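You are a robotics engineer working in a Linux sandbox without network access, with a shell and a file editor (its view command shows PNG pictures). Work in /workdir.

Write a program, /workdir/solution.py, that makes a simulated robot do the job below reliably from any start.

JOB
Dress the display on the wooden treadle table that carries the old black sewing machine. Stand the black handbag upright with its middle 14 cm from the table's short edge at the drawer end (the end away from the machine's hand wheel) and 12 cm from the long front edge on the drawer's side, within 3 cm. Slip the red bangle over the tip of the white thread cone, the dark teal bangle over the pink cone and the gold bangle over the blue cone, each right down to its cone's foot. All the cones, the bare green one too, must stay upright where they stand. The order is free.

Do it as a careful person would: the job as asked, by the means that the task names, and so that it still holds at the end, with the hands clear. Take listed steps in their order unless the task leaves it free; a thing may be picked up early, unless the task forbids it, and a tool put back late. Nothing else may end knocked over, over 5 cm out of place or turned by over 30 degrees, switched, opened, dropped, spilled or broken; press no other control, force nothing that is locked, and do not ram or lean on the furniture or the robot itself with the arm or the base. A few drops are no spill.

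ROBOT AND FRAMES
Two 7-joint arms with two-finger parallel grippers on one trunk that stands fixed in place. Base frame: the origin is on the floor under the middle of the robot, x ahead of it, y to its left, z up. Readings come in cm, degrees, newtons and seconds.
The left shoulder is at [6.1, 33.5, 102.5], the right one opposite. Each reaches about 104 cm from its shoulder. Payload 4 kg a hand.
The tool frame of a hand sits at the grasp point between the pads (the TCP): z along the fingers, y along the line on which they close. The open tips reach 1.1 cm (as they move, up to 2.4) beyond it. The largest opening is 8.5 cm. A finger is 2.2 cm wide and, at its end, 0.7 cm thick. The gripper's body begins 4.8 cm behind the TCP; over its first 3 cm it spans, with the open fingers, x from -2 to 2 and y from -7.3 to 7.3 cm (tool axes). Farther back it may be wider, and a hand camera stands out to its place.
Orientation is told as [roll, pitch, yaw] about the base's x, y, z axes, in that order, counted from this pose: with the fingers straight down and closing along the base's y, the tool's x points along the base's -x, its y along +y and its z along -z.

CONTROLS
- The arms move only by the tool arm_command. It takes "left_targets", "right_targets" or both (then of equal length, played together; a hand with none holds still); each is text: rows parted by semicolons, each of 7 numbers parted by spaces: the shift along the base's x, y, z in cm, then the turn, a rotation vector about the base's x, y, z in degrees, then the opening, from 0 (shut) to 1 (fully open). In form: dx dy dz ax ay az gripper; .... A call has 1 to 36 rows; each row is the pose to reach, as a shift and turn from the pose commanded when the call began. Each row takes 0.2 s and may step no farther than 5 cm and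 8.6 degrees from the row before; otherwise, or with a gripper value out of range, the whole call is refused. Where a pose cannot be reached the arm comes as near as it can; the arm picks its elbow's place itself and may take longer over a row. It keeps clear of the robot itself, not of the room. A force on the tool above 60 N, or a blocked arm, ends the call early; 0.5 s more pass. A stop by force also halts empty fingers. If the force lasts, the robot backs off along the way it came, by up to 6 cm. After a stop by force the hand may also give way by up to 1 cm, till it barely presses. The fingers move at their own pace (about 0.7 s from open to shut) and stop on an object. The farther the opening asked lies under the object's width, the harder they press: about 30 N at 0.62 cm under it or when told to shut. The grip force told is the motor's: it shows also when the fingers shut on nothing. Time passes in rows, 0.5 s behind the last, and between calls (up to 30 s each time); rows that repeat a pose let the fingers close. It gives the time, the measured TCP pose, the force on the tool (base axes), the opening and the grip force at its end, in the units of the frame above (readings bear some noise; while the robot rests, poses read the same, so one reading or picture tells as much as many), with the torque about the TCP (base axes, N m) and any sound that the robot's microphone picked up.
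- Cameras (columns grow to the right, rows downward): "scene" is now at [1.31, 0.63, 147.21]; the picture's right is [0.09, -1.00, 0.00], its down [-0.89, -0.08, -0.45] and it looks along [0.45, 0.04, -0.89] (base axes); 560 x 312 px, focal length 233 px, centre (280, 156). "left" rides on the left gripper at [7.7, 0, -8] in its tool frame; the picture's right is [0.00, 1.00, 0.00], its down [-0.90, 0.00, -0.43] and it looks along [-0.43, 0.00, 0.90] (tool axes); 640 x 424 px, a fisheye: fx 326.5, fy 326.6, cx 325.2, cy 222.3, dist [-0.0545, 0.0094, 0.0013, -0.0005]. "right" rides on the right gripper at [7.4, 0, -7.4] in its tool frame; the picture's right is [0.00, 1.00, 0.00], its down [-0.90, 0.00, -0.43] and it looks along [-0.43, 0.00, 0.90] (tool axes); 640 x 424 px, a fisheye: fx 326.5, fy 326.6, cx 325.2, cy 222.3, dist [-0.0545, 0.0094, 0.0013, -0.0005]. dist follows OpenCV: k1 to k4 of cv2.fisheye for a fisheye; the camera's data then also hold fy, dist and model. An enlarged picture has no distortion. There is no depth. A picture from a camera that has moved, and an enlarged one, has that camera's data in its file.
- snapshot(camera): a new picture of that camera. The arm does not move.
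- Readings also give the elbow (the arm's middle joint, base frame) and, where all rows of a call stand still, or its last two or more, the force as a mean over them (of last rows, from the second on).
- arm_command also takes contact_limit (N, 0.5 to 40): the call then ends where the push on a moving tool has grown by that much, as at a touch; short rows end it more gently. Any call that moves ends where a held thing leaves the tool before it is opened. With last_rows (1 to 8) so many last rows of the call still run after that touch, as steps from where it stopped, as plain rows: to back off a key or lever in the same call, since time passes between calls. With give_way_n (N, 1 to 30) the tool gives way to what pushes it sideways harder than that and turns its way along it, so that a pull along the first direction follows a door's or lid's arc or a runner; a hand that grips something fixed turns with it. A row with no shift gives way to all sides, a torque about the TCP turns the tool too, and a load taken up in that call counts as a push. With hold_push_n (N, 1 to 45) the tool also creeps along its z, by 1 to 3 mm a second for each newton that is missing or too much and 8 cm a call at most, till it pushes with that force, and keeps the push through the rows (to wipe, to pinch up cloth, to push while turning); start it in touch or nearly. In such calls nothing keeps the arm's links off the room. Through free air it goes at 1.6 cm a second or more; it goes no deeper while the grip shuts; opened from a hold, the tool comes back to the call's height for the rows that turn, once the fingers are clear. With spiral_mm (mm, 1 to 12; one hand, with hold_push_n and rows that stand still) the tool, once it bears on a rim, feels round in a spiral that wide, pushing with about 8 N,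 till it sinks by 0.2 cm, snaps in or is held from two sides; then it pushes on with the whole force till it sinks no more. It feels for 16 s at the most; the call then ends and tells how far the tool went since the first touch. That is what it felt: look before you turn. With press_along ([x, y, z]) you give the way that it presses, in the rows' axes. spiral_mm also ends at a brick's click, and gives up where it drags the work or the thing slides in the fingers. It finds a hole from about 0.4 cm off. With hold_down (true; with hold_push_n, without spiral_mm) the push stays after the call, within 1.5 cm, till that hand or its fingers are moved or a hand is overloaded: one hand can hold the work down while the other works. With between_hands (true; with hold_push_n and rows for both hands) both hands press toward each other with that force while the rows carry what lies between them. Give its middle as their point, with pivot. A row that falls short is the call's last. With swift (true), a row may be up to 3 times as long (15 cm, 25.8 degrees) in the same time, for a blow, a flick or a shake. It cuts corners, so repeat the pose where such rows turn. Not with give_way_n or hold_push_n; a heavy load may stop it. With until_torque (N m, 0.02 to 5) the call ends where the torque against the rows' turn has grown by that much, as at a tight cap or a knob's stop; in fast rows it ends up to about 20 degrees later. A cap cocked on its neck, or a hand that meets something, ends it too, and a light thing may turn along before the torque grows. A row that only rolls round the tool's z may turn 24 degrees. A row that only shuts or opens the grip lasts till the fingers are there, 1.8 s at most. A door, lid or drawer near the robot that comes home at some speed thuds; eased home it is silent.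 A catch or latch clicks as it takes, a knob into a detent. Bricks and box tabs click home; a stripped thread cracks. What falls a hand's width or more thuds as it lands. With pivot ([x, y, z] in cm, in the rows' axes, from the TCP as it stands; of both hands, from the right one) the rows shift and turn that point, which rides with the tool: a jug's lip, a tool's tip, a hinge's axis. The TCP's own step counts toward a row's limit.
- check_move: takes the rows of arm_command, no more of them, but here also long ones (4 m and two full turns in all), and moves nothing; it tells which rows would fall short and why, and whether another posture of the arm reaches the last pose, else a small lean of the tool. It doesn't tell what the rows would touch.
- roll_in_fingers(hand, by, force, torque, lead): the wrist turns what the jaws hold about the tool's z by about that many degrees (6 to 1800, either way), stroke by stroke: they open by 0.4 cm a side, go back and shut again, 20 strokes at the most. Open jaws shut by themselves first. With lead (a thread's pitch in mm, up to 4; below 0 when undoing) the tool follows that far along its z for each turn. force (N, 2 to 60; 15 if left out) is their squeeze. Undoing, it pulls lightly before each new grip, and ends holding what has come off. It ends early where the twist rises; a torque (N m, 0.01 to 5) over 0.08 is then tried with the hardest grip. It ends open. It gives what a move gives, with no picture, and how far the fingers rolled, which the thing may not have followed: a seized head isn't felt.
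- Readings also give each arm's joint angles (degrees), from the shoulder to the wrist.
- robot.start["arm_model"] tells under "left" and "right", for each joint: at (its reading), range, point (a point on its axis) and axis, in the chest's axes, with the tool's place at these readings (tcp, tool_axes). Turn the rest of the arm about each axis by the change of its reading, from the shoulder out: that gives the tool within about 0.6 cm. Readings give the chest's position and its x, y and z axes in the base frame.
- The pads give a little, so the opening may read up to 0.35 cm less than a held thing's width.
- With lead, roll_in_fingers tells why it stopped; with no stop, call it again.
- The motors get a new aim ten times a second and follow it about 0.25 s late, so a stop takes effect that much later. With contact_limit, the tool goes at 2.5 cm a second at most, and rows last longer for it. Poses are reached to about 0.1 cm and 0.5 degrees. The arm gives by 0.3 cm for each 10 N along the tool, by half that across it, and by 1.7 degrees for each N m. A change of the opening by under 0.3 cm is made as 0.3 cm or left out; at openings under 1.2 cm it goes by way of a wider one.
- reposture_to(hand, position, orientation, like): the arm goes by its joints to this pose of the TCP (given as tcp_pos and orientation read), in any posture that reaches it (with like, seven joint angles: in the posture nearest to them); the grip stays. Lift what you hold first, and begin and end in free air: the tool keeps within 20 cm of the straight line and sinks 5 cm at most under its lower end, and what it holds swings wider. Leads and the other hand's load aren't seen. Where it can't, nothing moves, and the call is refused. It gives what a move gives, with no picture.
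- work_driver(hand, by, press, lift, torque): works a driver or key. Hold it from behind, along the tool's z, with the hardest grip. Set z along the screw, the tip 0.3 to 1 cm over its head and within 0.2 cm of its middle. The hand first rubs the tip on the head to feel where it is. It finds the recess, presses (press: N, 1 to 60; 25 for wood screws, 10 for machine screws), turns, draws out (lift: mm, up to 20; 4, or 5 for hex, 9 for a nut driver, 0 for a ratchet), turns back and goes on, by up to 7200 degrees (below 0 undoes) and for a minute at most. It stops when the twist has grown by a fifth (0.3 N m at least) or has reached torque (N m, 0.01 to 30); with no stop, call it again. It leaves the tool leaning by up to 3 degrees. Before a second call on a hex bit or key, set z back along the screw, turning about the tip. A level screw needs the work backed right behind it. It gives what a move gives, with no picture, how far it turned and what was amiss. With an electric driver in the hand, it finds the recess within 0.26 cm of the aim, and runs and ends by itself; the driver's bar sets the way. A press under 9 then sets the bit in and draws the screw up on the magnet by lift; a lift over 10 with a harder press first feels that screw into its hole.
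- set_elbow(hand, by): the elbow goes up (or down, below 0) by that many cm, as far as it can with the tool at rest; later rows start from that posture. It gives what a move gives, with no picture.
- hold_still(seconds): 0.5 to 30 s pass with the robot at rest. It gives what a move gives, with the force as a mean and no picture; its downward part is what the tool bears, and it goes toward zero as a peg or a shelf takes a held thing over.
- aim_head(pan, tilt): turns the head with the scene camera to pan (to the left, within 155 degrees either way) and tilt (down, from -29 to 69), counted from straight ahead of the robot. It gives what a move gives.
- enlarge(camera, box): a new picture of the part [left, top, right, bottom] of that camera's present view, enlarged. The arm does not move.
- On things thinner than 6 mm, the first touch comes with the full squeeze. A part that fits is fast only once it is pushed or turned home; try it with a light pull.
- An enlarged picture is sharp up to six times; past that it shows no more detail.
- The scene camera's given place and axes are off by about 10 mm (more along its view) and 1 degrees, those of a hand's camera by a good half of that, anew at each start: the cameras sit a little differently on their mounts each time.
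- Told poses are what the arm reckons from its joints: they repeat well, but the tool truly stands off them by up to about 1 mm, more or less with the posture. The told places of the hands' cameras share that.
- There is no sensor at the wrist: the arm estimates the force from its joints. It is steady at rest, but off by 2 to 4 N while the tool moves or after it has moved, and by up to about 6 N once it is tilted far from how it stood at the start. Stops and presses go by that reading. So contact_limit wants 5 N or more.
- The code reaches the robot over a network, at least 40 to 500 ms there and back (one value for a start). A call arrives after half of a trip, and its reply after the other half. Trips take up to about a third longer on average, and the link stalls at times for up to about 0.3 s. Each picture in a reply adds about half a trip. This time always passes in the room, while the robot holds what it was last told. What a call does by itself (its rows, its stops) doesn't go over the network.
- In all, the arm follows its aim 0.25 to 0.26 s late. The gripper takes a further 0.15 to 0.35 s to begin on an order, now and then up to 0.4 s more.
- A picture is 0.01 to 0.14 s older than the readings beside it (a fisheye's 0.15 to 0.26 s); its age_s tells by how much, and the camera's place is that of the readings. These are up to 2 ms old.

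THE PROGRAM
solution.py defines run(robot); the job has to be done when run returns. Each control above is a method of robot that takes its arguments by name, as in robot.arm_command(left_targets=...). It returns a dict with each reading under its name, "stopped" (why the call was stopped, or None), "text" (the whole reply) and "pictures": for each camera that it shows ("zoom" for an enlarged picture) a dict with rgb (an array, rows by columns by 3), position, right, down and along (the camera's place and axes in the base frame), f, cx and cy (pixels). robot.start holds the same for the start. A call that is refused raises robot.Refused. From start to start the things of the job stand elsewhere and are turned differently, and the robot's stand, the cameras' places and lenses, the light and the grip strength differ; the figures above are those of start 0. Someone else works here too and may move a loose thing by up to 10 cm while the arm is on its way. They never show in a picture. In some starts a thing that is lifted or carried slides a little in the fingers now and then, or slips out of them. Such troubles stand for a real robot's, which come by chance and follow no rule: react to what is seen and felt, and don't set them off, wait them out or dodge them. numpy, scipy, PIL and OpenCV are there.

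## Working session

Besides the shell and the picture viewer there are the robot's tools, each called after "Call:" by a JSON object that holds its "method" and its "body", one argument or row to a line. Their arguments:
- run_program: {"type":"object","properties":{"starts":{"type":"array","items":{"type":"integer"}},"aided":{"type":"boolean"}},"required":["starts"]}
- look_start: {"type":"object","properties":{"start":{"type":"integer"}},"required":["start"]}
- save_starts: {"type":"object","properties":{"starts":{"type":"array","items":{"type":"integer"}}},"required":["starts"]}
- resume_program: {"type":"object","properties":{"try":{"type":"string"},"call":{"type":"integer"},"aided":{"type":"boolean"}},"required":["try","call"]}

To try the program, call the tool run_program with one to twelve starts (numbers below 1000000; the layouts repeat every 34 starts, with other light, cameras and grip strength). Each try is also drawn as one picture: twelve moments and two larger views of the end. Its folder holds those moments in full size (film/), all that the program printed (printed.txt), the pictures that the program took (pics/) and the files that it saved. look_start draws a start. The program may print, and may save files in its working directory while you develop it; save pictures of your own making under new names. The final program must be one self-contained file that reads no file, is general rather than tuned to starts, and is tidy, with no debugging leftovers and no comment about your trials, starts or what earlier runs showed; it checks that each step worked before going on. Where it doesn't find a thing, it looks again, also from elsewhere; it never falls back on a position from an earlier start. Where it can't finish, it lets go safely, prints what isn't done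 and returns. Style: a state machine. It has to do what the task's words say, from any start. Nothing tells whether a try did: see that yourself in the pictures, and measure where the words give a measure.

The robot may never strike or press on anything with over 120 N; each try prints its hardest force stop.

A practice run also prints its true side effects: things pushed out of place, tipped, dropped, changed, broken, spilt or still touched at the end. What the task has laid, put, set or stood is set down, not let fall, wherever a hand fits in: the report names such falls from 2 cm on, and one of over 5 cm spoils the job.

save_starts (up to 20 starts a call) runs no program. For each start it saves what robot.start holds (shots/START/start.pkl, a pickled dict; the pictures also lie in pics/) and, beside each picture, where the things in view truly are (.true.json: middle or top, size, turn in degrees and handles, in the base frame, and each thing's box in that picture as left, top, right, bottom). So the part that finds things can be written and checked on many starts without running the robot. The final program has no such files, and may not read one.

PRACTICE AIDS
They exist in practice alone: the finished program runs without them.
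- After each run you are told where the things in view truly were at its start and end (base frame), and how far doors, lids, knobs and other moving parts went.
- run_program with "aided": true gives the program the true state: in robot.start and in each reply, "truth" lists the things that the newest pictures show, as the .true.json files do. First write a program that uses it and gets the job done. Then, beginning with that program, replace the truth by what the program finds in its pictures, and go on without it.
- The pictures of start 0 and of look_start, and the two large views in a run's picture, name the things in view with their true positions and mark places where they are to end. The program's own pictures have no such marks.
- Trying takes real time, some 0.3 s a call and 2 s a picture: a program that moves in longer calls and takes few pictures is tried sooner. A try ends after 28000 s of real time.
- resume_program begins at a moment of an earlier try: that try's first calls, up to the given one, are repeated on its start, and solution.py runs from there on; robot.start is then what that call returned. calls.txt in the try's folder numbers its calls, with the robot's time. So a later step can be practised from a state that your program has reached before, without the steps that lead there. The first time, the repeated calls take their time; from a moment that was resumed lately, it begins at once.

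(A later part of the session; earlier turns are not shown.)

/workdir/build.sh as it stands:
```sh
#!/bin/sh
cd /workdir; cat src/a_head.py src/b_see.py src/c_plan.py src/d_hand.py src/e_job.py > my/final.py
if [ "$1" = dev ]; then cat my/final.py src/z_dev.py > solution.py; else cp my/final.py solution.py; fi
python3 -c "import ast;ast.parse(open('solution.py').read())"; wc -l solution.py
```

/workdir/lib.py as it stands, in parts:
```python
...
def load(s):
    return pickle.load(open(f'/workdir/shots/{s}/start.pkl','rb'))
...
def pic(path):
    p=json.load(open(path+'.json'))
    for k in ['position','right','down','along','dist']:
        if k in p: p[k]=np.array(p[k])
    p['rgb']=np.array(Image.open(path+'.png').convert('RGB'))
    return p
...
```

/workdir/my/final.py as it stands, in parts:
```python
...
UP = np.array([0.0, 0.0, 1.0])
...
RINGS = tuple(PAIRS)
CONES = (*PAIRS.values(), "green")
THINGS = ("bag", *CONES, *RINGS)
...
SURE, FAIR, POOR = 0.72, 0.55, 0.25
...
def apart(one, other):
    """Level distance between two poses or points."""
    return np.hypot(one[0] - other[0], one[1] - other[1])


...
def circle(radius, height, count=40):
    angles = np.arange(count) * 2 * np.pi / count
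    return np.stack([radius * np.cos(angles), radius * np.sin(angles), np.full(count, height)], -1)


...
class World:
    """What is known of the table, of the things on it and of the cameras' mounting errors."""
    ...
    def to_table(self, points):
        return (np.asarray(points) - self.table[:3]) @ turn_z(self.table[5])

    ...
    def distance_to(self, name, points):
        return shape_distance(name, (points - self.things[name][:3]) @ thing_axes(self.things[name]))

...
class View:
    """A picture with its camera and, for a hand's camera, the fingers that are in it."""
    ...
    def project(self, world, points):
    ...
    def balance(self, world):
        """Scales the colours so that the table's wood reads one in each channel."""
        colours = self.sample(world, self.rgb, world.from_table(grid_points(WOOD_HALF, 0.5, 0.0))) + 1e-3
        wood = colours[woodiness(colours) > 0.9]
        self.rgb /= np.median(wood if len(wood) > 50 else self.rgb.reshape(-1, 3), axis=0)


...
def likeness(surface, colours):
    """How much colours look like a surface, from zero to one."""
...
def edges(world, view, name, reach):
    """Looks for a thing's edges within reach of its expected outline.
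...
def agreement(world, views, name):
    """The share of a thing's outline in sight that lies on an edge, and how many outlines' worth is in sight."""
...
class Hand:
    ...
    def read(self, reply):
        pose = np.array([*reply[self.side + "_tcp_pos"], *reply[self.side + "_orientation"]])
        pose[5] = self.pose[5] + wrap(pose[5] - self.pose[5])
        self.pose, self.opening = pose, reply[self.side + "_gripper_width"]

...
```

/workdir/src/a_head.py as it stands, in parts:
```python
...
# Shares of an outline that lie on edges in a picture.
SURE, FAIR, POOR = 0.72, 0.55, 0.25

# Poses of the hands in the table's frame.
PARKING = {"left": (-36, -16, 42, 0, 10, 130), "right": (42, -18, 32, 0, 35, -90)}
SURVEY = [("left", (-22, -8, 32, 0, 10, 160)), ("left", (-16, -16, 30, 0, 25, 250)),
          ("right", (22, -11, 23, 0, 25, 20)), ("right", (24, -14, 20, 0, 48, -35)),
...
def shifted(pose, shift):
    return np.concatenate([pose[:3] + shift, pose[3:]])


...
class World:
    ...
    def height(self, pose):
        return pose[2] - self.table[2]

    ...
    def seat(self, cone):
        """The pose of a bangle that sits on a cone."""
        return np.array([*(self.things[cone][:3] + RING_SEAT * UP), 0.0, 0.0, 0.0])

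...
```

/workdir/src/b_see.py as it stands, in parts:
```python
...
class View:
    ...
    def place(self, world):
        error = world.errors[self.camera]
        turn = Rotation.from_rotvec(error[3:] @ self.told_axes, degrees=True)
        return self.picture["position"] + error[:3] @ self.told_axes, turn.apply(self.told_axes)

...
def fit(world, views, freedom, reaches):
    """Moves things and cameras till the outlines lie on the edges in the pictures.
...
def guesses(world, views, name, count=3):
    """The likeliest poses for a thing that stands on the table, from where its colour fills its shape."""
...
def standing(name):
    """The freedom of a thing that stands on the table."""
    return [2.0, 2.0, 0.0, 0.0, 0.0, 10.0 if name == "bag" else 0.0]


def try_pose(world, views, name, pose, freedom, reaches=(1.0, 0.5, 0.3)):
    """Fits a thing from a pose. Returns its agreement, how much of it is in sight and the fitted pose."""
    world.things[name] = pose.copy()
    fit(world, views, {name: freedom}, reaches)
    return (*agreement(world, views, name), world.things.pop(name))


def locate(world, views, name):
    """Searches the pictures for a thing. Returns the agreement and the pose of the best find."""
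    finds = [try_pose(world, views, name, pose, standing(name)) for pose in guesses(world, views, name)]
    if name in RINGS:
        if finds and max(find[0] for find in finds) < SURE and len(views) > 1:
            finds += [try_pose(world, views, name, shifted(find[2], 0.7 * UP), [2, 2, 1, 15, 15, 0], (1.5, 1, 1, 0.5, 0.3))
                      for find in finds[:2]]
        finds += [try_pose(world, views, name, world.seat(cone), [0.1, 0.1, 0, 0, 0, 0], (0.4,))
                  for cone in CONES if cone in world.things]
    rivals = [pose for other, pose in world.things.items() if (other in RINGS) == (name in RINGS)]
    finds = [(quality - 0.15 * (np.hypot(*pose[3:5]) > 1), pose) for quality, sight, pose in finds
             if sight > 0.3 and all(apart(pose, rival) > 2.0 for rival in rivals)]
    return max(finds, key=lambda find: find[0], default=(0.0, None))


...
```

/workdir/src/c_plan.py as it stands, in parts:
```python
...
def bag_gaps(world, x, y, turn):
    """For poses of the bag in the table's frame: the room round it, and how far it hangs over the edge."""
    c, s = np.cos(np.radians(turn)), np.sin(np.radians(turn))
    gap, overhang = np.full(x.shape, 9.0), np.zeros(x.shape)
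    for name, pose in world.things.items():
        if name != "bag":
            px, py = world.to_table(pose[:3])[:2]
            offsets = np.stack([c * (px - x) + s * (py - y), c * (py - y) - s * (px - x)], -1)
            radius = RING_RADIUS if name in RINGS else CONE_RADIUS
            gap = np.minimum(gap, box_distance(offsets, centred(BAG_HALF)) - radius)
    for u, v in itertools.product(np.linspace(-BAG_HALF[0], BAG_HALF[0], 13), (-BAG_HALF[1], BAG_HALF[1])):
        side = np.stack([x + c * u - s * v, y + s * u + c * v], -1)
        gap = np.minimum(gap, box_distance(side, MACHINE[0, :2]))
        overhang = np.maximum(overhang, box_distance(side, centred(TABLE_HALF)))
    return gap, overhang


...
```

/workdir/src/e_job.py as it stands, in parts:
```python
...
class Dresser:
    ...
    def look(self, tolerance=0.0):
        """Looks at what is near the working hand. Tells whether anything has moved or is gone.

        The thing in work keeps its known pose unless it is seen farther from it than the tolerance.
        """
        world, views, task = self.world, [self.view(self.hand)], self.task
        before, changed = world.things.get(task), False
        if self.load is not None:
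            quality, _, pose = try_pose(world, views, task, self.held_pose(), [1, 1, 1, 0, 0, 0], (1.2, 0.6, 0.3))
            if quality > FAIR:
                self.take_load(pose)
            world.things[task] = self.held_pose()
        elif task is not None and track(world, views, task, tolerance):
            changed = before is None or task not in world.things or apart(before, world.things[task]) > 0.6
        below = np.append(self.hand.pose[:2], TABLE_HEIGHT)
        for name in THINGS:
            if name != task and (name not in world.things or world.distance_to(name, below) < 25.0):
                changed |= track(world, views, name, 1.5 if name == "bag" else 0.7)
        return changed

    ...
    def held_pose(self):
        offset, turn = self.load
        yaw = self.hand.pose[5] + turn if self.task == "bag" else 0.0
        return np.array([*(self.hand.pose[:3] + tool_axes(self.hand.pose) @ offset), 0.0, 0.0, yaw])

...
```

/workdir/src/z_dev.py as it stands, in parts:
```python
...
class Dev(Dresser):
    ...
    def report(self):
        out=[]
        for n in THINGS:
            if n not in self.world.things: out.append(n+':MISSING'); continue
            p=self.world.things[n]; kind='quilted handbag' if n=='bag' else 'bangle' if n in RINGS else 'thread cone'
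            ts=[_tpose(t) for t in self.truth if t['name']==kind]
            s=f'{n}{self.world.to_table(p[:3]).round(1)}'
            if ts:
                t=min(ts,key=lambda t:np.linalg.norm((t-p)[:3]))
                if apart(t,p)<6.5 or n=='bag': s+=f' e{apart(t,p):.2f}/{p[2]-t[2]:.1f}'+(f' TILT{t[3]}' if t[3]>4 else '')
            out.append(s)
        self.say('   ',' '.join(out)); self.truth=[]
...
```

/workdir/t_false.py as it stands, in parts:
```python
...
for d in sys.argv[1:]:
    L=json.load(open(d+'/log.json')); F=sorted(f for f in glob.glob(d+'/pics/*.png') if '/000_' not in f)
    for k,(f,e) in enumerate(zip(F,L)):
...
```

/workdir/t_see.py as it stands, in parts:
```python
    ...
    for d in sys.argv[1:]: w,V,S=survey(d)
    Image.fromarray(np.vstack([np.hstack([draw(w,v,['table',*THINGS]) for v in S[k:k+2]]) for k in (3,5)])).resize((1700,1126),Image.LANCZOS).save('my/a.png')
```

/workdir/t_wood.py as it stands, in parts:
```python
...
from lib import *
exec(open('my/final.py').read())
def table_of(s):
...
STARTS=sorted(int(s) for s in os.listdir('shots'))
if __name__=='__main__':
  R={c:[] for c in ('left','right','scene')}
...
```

```bash
cd /workdir && cat > rp.py <<'E'
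# replay helpers: pictures of a dev run with the world as the program knew it
import sys,glob,json,time,copy,os
from lib import pic,Image
exec(open('my/final.py').read())
np.set_printoptions(precision=2,suppress=True,linewidth=190)
class FH:
    def __init__(s,pose,opening=8.5): s.pose=np.array(pose); s.opening=opening
def tpose(t): return np.array([*t['centre'][:2],t['centre'][2]-t['size'][2]/2,0,0,t['yaw']])
def kind(n): return 'quilted handbag' if n=='bag' else 'bangle' if n in RINGS else 'thread cone'
def frames(d):
    L=json.load(open(d+'/log.json')); F=sorted(f for f in glob.glob(d+'/pics/*.png') if '/000_' not in f and 'scene' not in f)
    return list(zip(F,L))
def world_at(e):
    w=World(); w.table=np.array(e['table']); w.errors={a:np.array(b) for a,b in e['errors'].items()}
    w.things={a:np.array(b) for a,b in e['things'].items()}
    return w
def view_at(f,e,w):
    v=View(e['cam'],pic(f[:-4]),FH(e['pose'],e['opening'])); v.balance(w); return v
def true_near(e,n,p,r=2.5):
    ts=[tpose(t) for t in e['truth'] or [] if t['name']==kind(n) and 'centre' in t]
    ts=[t for t in ts if np.linalg.norm((t-p)[:3])<r]
    return min(ts,key=lambda t:np.linalg.norm((t-p)[:3])) if ts else None
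def draw(w,v,names,reach=.4,S=2):
    im=cv2.resize(v.picture['rgb'],None,fx=S,fy=S,interpolation=cv2.INTER_CUBIC)
    for n in names:
        P,N,s,px,sh=edges(w,v,n,reach)
        if not len(P): continue
        a=(v.project(w,P)+.5)*S; b=(v.project(w,P+N*np.nan_to_num(s)[:,None])+.5)*S
        for p,q,k,x in zip(a,b,s,px):
            cv2.circle(im,tuple(p.astype(int)),1,(255,0,255) if np.isnan(k) else (0,255,0) if abs(k)<.1+1.2*x else (255,255,0),-1)
            if np.isfinite(k): cv2.line(im,tuple(p.astype(int)),tuple(q.astype(int)),(0,255,255),1)
    return im
if __name__=='__main__':
    ims=[]
    for spec in sys.argv[1:]:
        d,k,n,*after=spec.split(':'); FR=frames('runs/'+d); f,e=FR[int(k)]; w=world_at(FR[int(k)+int(after[0]) if after else int(k)][1]); v=view_at(f,e,w)
        print(spec,agreement(w,[v],n))
        im=draw(w,v,[n],.5,3)
        lk=cv2.resize((255*likeness(n,v.rgb)).astype('u1'),None,fx=3,fy=3)[...,None].repeat(3,2)
        c=(v.project(w,w.things[n][:3]+(8 if n=='bag' else 5 if n in CONES else 1)*UP)*3).astype(int)
        x0=int(np.clip(c[0]-330,0,im.shape[1]-660)); y0=int(np.clip(c[1]-330,0,im.shape[0]-660))
        ims.append(np.vstack([im[y0:y0+660,x0:x0+660],lk[y0:y0+660,x0:x0+660]]))
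    o=Image.fromarray(np.hstack(ims)); W=min(1600,420*len(ims)); o.resize((W,int(W*o.height/o.width)),Image.LANCZOS).save('my/a.png')
E
python3 rp.py 015_start8:19:pink 015_start47:10:gold:1 015_start8:21:gold 009_start23:9:pink
```

```text
015_start8:19:pink (np.float64(0.75), 0.2191780821917808)
015_start47:10:gold:1 (np.float64(0.9545454545454546), 1.0)
015_start8:21:gold (np.float64(0.8620689655172413), 0.6590909090909091)
009_start23:9:pink (np.float64(0.6666666666666666), 0.8823529411764706)
```

View /workdir/my/a.png

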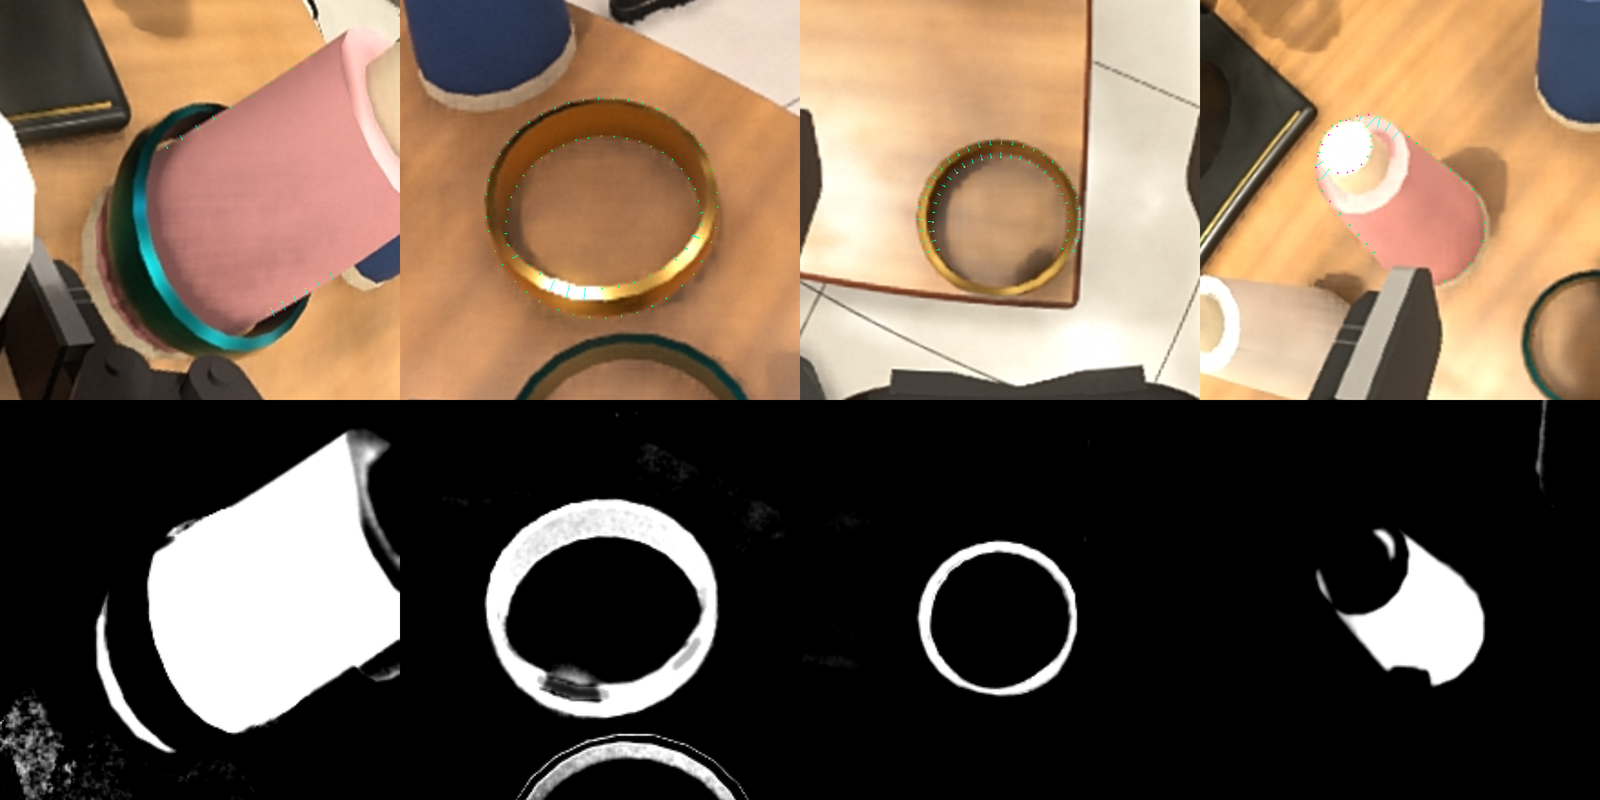

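```bash
cd /workdir && cat > t_stat.py <<'E'
from rp import *
import pickle
R=[]
for d in sorted(glob.glob('runs/009_*')+glob.glob('runs/011_*')+glob.glob('runs/015_*'))[int(sys.argv[1])::2]:
    FR=frames(d)
    for k,(f,e) in enumerate(FR):
        if len(e['things'])<8 or k+1>=len(FR): continue
        w=world_at(e); v=view_at(f,e,w)
        if e['held']: w.things[e['task']]=np.array(FR[k+1][1]['things'].get(e['task'],w.things[e['task']]))
        below=np.append(e['pose'][:2],76)
        for n in THINGS:
            if n==e['task'] and e['held']: continue
            if e['task'] and w.distance_to(n,below)>25: continue
            kn=w.things[n]; t=true_near(e,n,kn)
            if t is None: continue
            q0,s0=agreement(w,[v],n)
            if s0<.2: continue
            q,s,p=try_pose(w,[v],n,kn,standing(n),(.8,.4)); w.things[n]=kn
            R.append((d[5:],k,n,n==e['task'],q0,s0,q,s,apart(p,kn),apart(kn,t),apart(p,t),np.linalg.norm(v.place(w)[0]-kn[:3])))
pickle.dump(R,open(f'my/stat{sys.argv[1]}.pkl','wb'))
E
(OMP_NUM_THREADS=1 python3 t_stat.py 0 & OMP_NUM_THREADS=1 python3 t_stat.py 1; wait); python3 - <<'E'
import pickle,numpy as np
np.set_printoptions(precision=2,suppress=True,linewidth=190)
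R=pickle.load(open('/workdir/my/stat0.pkl','rb'))+pickle.load(open('/workdir/my/stat1.pkl','rb'))
A=np.array([r[4:] for r in R]); N=np.array([r[2] for r in R])
print(len(R),'q0 s0 q s disp e_known e_fit range')
for grp in (['bag'],['white'],['pink'],['blue'],['green'],['red'],['teal'],['gold']):
  for lo,hi in((.2,.45),(.45,.7),(.7,1.1)):
    m=np.isin(N,grp)&(A[:,1]>=lo)&(A[:,1]<hi)
    if m.any(): print(grp[0],lo,m.sum(),'q pct0/5/50',np.percentile(A[m,2],[0,5,50]),'efit 50/95/100',np.percentile(A[m,6],[50,95,100]),'gain95/100',np.percentile((A[m,2]-A[m,0])[A[m,5]<.3],[95,100]) if (A[m,5]<.3).any() else '')
print('big disp')
for r in R:
    if r[8]>.45 and r[2]!='bag' and r[5]>=.3: print(r[:4],np.array(r[4:]))
E
```

```text
1478 q0 s0 q s disp e_known e_fit range
bag 0.2 5 q pct0/5/50 [0.89 0.91 1.  ] efit 50/95/100 [0.1  0.23 0.25] gain95/100 [0. 0.]
bag 0.45 6 q pct0/5/50 [0.86 0.89 1.  ] efit 50/95/100 [0.89 0.96 0.97] gain95/100 [0.02 0.02]
bag 0.7 39 q pct0/5/50 [0.76 0.96 1.  ] efit 50/95/100 [0.13 0.32 0.44] gain95/100 [0.04 0.18]
white 0.2 44 q pct0/5/50 [0.23 0.6  0.96] efit 50/95/100 [0.17 0.46 1.51] gain95/100 [0.32 0.49]
white 0.45 83 q pct0/5/50 [0.61 0.7  0.89] efit 50/95/100 [0.11 0.33 0.46] gain95/100 [0.19 0.38]
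white 0.7 149 q pct0/5/50 [0.63 0.78 0.89] efit 50/95/100 [0.11 0.3  0.42] gain95/100 [0.19 0.44]
pink 0.2 50 q pct0/5/50 [0.4  0.56 0.84] efit 50/95/100 [0.18 0.46 0.99] gain95/100 [0.25 0.44]
pink 0.45 93 q pct0/5/50 [0.39 0.51 0.79] efit 50/95/100 [0.14 0.38 0.44] gain95/100 [0.17 0.28]
pink 0.7 158 q pct0/5/50 [0.49 0.66 0.84] efit 50/95/100 [0.1  0.3  0.36] gain95/100 [0.17 0.26]
blue 0.2 28 q pct0/5/50 [0.48 0.51 1.  ] efit 50/95/100 [0.21 0.57 0.66] gain95/100 [0.26 0.71]
blue 0.45 74 q pct0/5/50 [0.58 0.65 1.  ] efit 50/95/100 [0.19 0.52 0.65] gain95/100 [0.24 0.36]
blue 0.7 171 q pct0/5/50 [0.59 0.7  0.85] efit 50/95/100 [0.16 0.4  0.48] gain95/100 [0.08 0.4 ]
green 0.2 15 q pct0/5/50 [0.95 0.99 1.  ] efit 50/95/100 [0.38 1.3  2.03] gain95/100 [0.16 0.33]
green 0.45 4 q pct0/5/50 [0.78 0.78 0.83] efit 50/95/100 [0.21 0.27 0.28] gain95/100 [0. 0.]
green 0.7 18 q pct0/5/50 [0.66 0.69 0.77] efit 50/95/100 [0.14 0.4  0.56] gain95/100 [0.04 0.07]
red 0.2 12 q pct0/5/50 [0.9  0.91 1.  ] efit 50/95/100 [0.16 0.27 0.29] gain95/100 [0.45 0.6 ]
red 0.45 89 q pct0/5/50 [0.8  0.9  0.97] efit 50/95/100 [0.18 0.33 0.38] gain95/100 [0.2  0.31]
red 0.7 60 q pct0/5/50 [0.82 0.91 1.  ] efit 50/95/100 [0.11 0.22 0.28] gain95/100 [0.06 0.12]
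teal 0.2 31 q pct0/5/50 [0.79 0.87 1.  ] efit 50/95/100 [0.18 0.32 0.97] gain95/100 [0.27 0.33]
teal 0.45 136 q pct0/5/50 [0.67 0.92 1.  ] efit 50/95/100 [0.17 0.44 0.54] gain95/100 [0.36 0.53]
teal 0.7 54 q pct0/5/50 [0.24 0.65 0.96] efit 50/95/100 [0.14 0.27 1.52] gain95/100 [0.05 0.55]
gold 0.2 5 q pct0/5/50 [0.79 0.8  0.91] efit 50/95/100 [0.17 0.51 0.56] gain95/100 [0.42 0.52]
gold 0.45 49 q pct0/5/50 [0.78 0.8  0.97] efit 50/95/100 [0.15 0.35 0.43] gain95/100 [0.23 0.28]
gold 0.7 105 q pct0/5/50 [0.78 0.85 0.95] efit 50/95/100 [0.13 0.28 0.37] gain95/100 [0.04 0.16]
big disp
('009_start23', 9, 'teal', True) [ 0.24  1.    0.94  1.    0.77  0.92  0.19 28.93]
('011_start34', 22, 'white', False) [ 0.67  0.39  1.    0.42  0.49  0.25  0.6  29.25]
('011_start38', 19, 'pink', False) [ 0.84  0.42  0.81  0.44  0.5   0.02  0.53 18.21]
('015_start47', 11, 'gold', False) [ 0.32  1.    0.99  1.    0.56  0.63  0.08 30.67]
('015_start47', 12, 'gold', False) [ 0.28  1.    1.    1.    0.55  0.63  0.11 28.8 ]
('015_start47', 13, 'gold', False) [ 0.25  1.    0.94  1.    0.47  0.63  0.16 18.74]
('015_start47', 14, 'gold', False) [ 0.41  0.67  1.    0.69  0.53  0.63  0.12 28.53]
('015_start47', 18, 'gold', False) [ 0.27  1.    0.97  1.    0.57  0.63  0.1  32.26]
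('015_start47', 19, 'gold', False) [ 0.34  1.    0.89  1.    0.52  0.63  0.11 23.57]
('015_start47', 20, 'gold', False) [ 0.3   1.    0.97  1.    0.52  0.63  0.14 31.95]
('015_start47', 21, 'gold', False) [ 0.27  1.    0.99  1.    0.55  0.63  0.12 33.33]
('015_start47', 22, 'gold', False) [ 0.34  0.88  0.84  0.92  0.49  0.63  0.14 24.91]
('015_start47', 23, 'gold', False) [ 0.3   0.94  1.    0.91  0.57  0.63  0.12 35.17]
('015_start47', 24, 'gold', True) [ 0.22  1.    0.97  1.    0.55  0.63  0.11 27.59]
('009_start33', 12, 'white', False) [ 0.38  0.31  0.42  0.29  0.56  0.14  0.42 30.64]
('015_start8', 16, 'gold', False) [ 0.32  0.42  0.84  0.43  0.49  0.11  0.56 26.61]
('015_start8', 19, 'pink', False) [ 0.61  0.32  0.82  0.31  0.99  0.08  0.99 19.26]
('015_start8', 20, 'pink', False) [ 0.    0.39  0.4   0.29  0.93  0.99  0.13 31.11]
('015_start8', 21, 'pink', False) [ 0.1   0.85  0.81  0.81  0.99  0.99  0.12 34.48]
```

```bash
cd /workdir && cat > t_false.py <<'E'
from rp import *
from collections import Counter
C=Counter(); only=sys.argv[2].split(',') if len(sys.argv)>2 else THINGS
for d in sorted(glob.glob('runs/009_*')+glob.glob('runs/011_*')+glob.glob('runs/015_*'))[int(sys.argv[1])::2]:
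    FR=frames(d)
    for k,(f,e) in enumerate(FR):
        if len(e['things'])<8 or e['held'] or k%2 or k+1>=len(FR): continue
        w=world_at(FR[k+1][1] if not FR[k+1][1]['held'] and len(FR[k+1][1]['things'])==8 else e); v=view_at(f,e,w)
        for n in only:
            keep=w.things.pop(n); q,p=locate(w,[v],n); w.things[n]=keep
            sight=agreement(w,[v],n)[1]; C[n,'all']+=1; C[n,'seen']+=sight>.6
            if p is not None and apart(p,keep)>1.5 and q>FAIR-.05: C[n,'false']+=1; print(f'{d[5:]}:{k}:{n} FALSE {q:.2f} at {w.to_table(p[:3]).round(1)} d{apart(p,keep):.1f} (own sight {sight:.1f})')
            elif sight>.6 and (p is None or apart(p,keep)>1.5 or q<FAIR): C[n,'miss']+=1; print(f'{d[5:]}:{k}:{n} miss s{sight:.1f} q{q:.2f}', 'near' if p is not None and apart(p,keep)<1.5 else '')
print({n:[int(C[n,k]) for k in('all','seen','miss','false')] for n in only})
E
(OMP_NUM_THREADS=1 python3 t_false.py 0 > my/f0.txt & OMP_NUM_THREADS=1 python3 t_false.py 1 > my/f1.txt; wait); cat my/f0.txt my/f1.txt
```

```text
009_start23:10:pink miss s0.9 q0.29 
009_start23:12:pink miss s0.9 q0.29 
011_start34:14:white miss s0.6 q0.22 
011_start34:14:blue miss s0.6 q0.06 
011_start34:22:bag FALSE 0.54 at [17.4 -0.5  0. ] d42.4 (own sight 0.0)
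011_start36:8:green miss s0.8 q0.30 near
011_start36:10:bag FALSE 0.70 at [16.8  1.1  0. ] d42.7 (own sight 0.0)
011_start36:26:pink miss s0.6 q0.24 
011_start38:8:green miss s1.0 q0.31 
015_start32:8:green miss s1.0 q0.27 
015_start32:14:bag FALSE 0.52 at [ 8.3 -0.  -0. ] d33.9 (own sight 0.0)
015_start32:14:white miss s0.6 q0.24 
015_start41:26:white miss s0.9 q0.44 
015_start41:26:teal FALSE 0.57 at [-21.8  -0.9  -0. ] d44.1 (own sight 0.3)
015_start47:6:green FALSE 0.78 at [-30.  -14.3   0. ] d3.0 (own sight 0.3)
015_start85:8:green miss s1.0 q0.29 
{'bag': [65, 16, 0, 3], 'white': [65, 31, 3, 0], 'pink': [65, 31, 3, 0], 'blue': [65, 30, 1, 0], 'green': [65, 12, 4, 1], 'red': [65, 27, 0, 0], 'teal': [65, 39, 0, 1], 'gold': [65, 34, 0, 0]}
009_start33:6:green miss s0.8 q0.31 near
011_start35:8:gold FALSE 0.54 at [ 19.7 -17.9  -0. ] d11.5 (own sight 0.0)
011_start35:14:white miss s0.6 q0.25 
011_start39:8:green miss s1.0 q0.40 
011_start39:14:white FALSE 0.57 at [17.2 -8.4  0. ] d6.4 (own sight 0.6)
015_start37:8:green miss s1.0 q0.27 
015_start37:26:bag FALSE 0.53 at [12.9 -0.  -0. ] d38.1 (own sight 0.0)
015_start43:20:blue FALSE 0.68 at [30.7 -6.   0. ] d1.8 (own sight 0.7)
015_start43:22:bag FALSE 0.53 at [16.6  1.6  0. ] d42.2 (own sight 0.0)
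015_start8:8:green miss s1.0 q0.34 
015_start93:8:green miss s0.9 q0.31 
015_start93:20:blue FALSE 0.66 at [30.9 -3.8  0. ] d1.9 (own sight 0.8)
{'bag': [57, 14, 0, 2], 'white': [57, 23, 1, 1], 'pink': [57, 22, 0, 0], 'blue': [57, 23, 0, 2], 'green': [57, 9, 5, 0], 'red': [57, 26, 0, 0], 'teal': [57, 28, 0, 0], 'gold': [57, 22, 0, 1]}
```

```bash
cd /workdir && python3 rp.py 011_start38:8:green 015_start32:14:white 015_start43:20:blue 009_start23:10:pink; cat > t_g.py <<'E'
from rp import *
for spec in sys.argv[1:]:
    d,k,n=spec.split(':'); FR=frames('runs/'+d); f,e=FR[int(k)]; w=world_at(e); v=view_at(f,e,w); keep=w.things.pop(n)
    print(spec,w.to_table(keep[:3]))
    for g in guesses(w,[v],n):
        q,s,p=try_pose(w,[v],n,g,standing(n)); print('   guess',(g-keep)[:2],'->',(p-keep)[:2],round(q,2),round(s,2))
E
python3 t_g.py 011_start38:8:green 015_start32:14:white 015_start43:20:blue 009_start23:10:pink 015_start41:26:white
```

```text
011_start38:8:green (np.float64(0.7424242424242424), 1.0)
015_start32:14:white (np.float64(0.8269230769230769), 0.611764705882353)
015_start43:20:blue (np.float64(0.66), 0.6944444444444444)
009_start23:10:pink (np.float64(0.7333333333333333), 0.8955223880597015)
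011_start38:8:green [-24.3   0.    0. ]
   guess [-0.5  -1.56] -> [-0.72 -1.36] 0.32 0.88
   guess [-2.67 -2.89] -> [-1.57 -3.29] 0.15 0.75
   guess [-0.11 -4.08] -> [-0.1  -3.62] 0.09 0.86
015_start32:14:white [10.32 -5.83 -0.  ]
   guess [-1.78 -7.24] -> [-1.61 -6.8 ] 0.24 0.32
   guess [ 3.9  -6.75] -> [ 4.26 -5.82] 0.18 0.89
   guess [ 33.01 -12.03] -> [ 33.01 -12.03] 0.0 0.0
015_start43:20:blue [32.5 -6.  -0. ]
   guess [-0.34  0.94] -> [-0.63  1.67] 0.68 0.56
   guess [-1.66  3.12] -> [-0.96  2.78] 0.41 0.52
   guess [-2.53 -0.38] -> [-2.77  0.07] 0.09 0.6
009_start23:10:pink [21.24 -6.75  0.  ]
   guess [-1.72 -0.37] -> [-1.64 -0.52] 0.29 0.88
   guess [-1.35 -2.89] -> [-1.83 -3.23] 0.11 1.0
   guess [-3.91 -1.69] -> [-2.69 -0.87] 0.19 0.89
015_start41:26:white [ 2.42 -1.27  0.  ]
   guess [-0.74  2.84] -> [-0.84  3.41] 0.44 0.68
   guess [ 12.13 -32.92] -> [ 11.78 -33.09] 0.28 0.32
   guess [ 33.14 -24.83] -> [ 32.41 -24.45] 0.09 1.0
```

View /workdir/my/a.png

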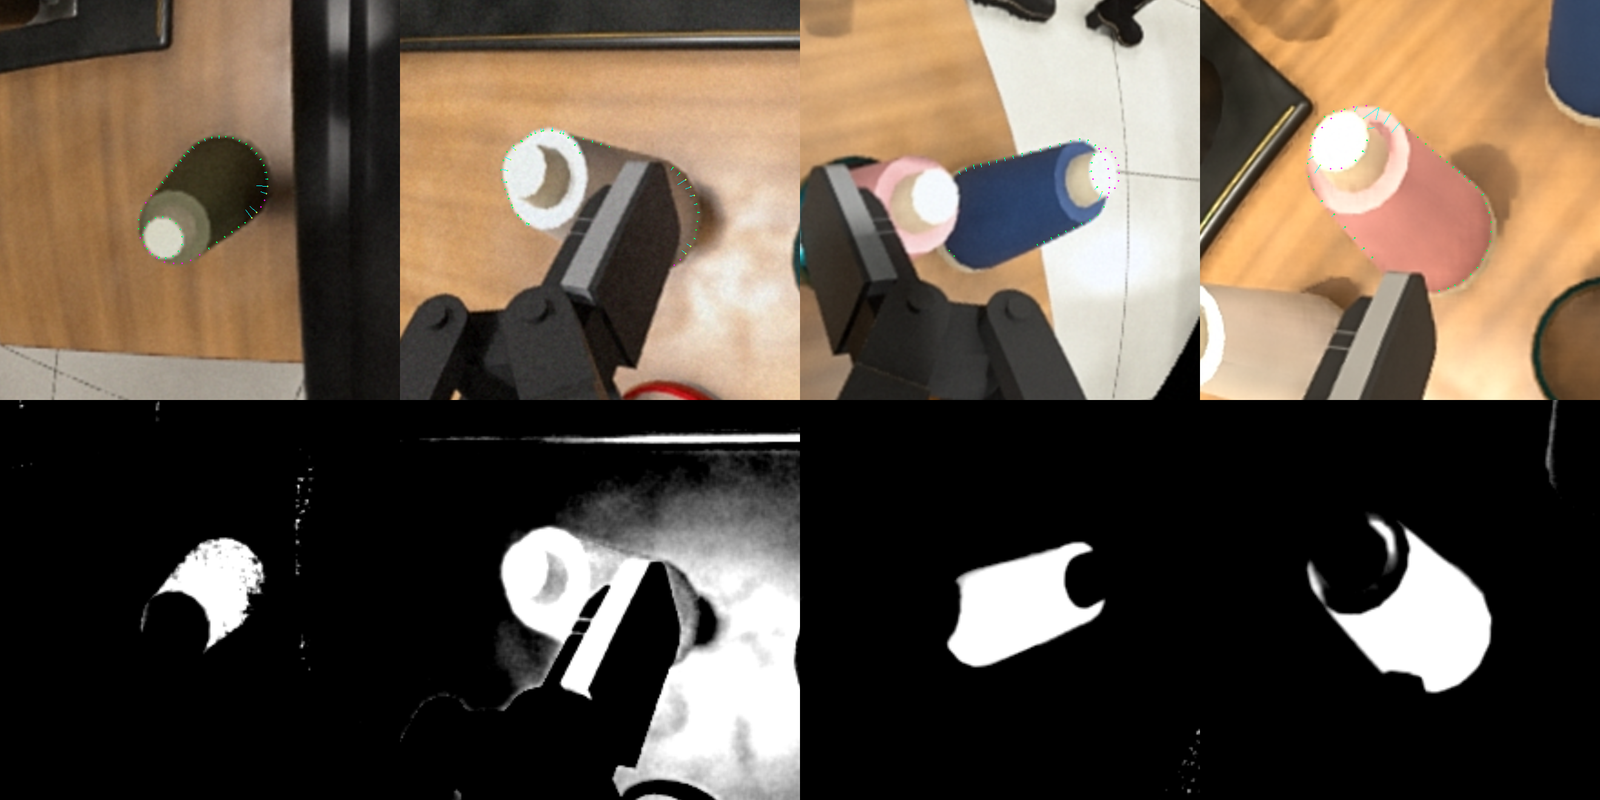

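```bash
cd /workdir && python3 - <<'E'
p='src/b_see.py'; s=open(p).read()
old=s[s.index('def locate('):]
new='''def is_possible(world, name, pose):
    """Tells whether a thing can be at a pose: not sunk into the table, and not in the place of another."""
    if name == "bag":
        x, y = world.to_table(pose[:3])[:2]
        return bag_gaps(world, x, y, pose[5] - world.table[5])[0] > -1.5
    rivals = [other for key, other in world.things.items() if (key in RINGS) == (name in RINGS)]
    return world.height(pose) > -0.1 and all(apart(pose, rival) > 2.0 for rival in rivals)


def locate(world, views, name):
    """Searches the pictures for a thing. Returns the agreement and the pose of the best find."""
    best, starts = (0.0, None), guesses(world, views, name)
    seats = [world.seat(cone) for cone in CONES if cone in world.things and name in RINGS]
    rounds = [[(pose, standing(name), (1.0, 0.5, 0.3)) for pose in starts] + [(pose, SEATED, (0.4,)) for pose in seats],
              [(shifted(pose, step), standing(name), (1.0, 0.5, 0.3))
               for pose in starts[:1] for step in circle(1.6, 0.0, 6)]]
    if name in RINGS and len(views) > 1:
        rounds.append([(shifted(pose, 0.7 * UP), LEANING, (1.5, 1.0, 1.0, 0.5, 0.3)) for pose in starts[:2] + seats])
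    for trials in rounds:
        for start, freedom, reaches in trials:
            quality, sight, pose = try_pose(world, views, name, start, freedom, reaches)
            quality -= 0.15 if freedom is LEANING else 0.0
            if quality > best[0] and sight > 0.3 and is_possible(world, name, pose):
                best = (quality, pose)
        if best[0] > SURE:
            break
    return best


def track(world, views, name, tolerance):
    """Brings a thing's pose up to date, or forgets it if it is gone. Tells whether anything changed.

    The known pose stays unless the thing is seen farther off than the tolerance, or fits far better.
    """
    known, before, quality, sight, pose = world.things.get(name), 0.0, 0.0, 1.0, None
    if known is not None:
        before, sight = agreement(world, views, name)
        if sight < (0.45 if before > FAIR else 0.3):
            return False
        quality, sight, pose = try_pose(world, views, name, known, standing(name), (0.8, 0.4))
    if quality < SURE:
        better, elsewhere = locate(world, views, name)
        if better > max(quality + 0.15, FAIR):
            quality, pose = better, elsewhere
    if quality > FAIR and (quality > before + 0.45 or apart(pose, known) > tolerance
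                           or abs(pose[5] - known[5]) > 6 * tolerance):
        world.things[name] = pose
        return True
    gone = quality < POOR and sight > 0.4
    if known is not None and not gone:
        world.things[name] = known
    return known is not None and gone


def calibrate(world, views):
    """Fits the table, everything on it and the hands' cameras to pictures from several sides."""
    frame = {"table": [3.0, 3.0, 0.0, 0.0, 0.0, 3.0], "left": [0.8] * 6, "right": [0.8] * 6}
    fit(world, views, frame, (4.0, 2.5, 1.5, 0.8))
    for reaches in ((0.8, 0.5, 0.3), (0.5, 0.3)):
        world.things = {}
        for name in THINGS:
            track(world, views, name, 0.0)
        fit(world, views, {**frame, **{name: standing(name) for name in world.things}}, reaches)
'''
s=s.replace(old,new); open(p,'w').write(s)
p='src/a_head.py'; s=open(p).read()
s=s.replace('''SURE, FAIR, POOR = 0.72, 0.55, 0.25
''','''SURE, FAIR, POOR = 0.72, 0.55, 0.25

# How far a fit may change the six numbers of a bangle's pose.
SEATED, HELD, LEANING = [0.1, 0.1, 0, 0, 0, 0], [1, 1, 1, 0, 0, 0], [2, 2, 1, 15, 15, 0]
''')
open(p,'w').write(s)
p='src/e_job.py'; s=open(p).read()
s=s.replace("self.held_pose(), [1, 1, 1, 0, 0, 0], (1.2","self.held_pose(), HELD, (1.2")
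open(p,'w').write(s)
p='src/c_plan.py'; s=open(p).read()
s=s.replace("gap, overhang = np.full(x.shape, 9.0), np.zeros(x.shape)","gap, overhang = 9.0, 0.0")
open(p,'w').write(s)
E
./build.sh dev; (OMP_NUM_THREADS=1 python3 t_false.py 0 > my/f0.txt & OMP_NUM_THREADS=1 python3 t_false.py 1 > my/f1.txt; wait); cat my/f0.txt my/f1.txt
```

```text
1117 solution.py
011_start34:14:white miss s0.6 q0.23 
015_start32:14:white miss s0.6 q0.38 
015_start41:26:teal FALSE 0.57 at [-21.8  -0.9  -0. ] d44.1 (own sight 0.3)
015_start47:6:green FALSE 0.78 at [-30.  -14.3   0. ] d3.0 (own sight 0.3)
{'bag': [65, 16, 0, 0], 'white': [65, 31, 2, 0], 'pink': [65, 31, 0, 0], 'blue': [65, 30, 0, 0], 'green': [65, 12, 0, 1], 'red': [65, 27, 0, 0], 'teal': [65, 39, 0, 1], 'gold': [65, 34, 0, 0]}
011_start35:8:gold FALSE 0.59 at [ 19.6 -18.   -0. ] d11.5 (own sight 0.0)
011_start35:14:white miss s0.6 q0.38 
011_start39:14:white FALSE 0.57 at [17.2 -8.4  0. ] d6.4 (own sight 0.6)
015_start43:20:blue FALSE 0.68 at [30.7 -6.   0. ] d1.8 (own sight 0.7)
015_start93:20:blue FALSE 0.68 at [30.9 -3.8  0. ] d1.9 (own sight 0.8)
{'bag': [57, 14, 0, 0], 'white': [57, 23, 1, 1], 'pink': [57, 22, 0, 0], 'blue': [57, 23, 0, 2], 'green': [57, 9, 0, 0], 'red': [57, 26, 0, 0], 'teal': [57, 28, 0, 0], 'gold': [57, 22, 0, 1]}
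```

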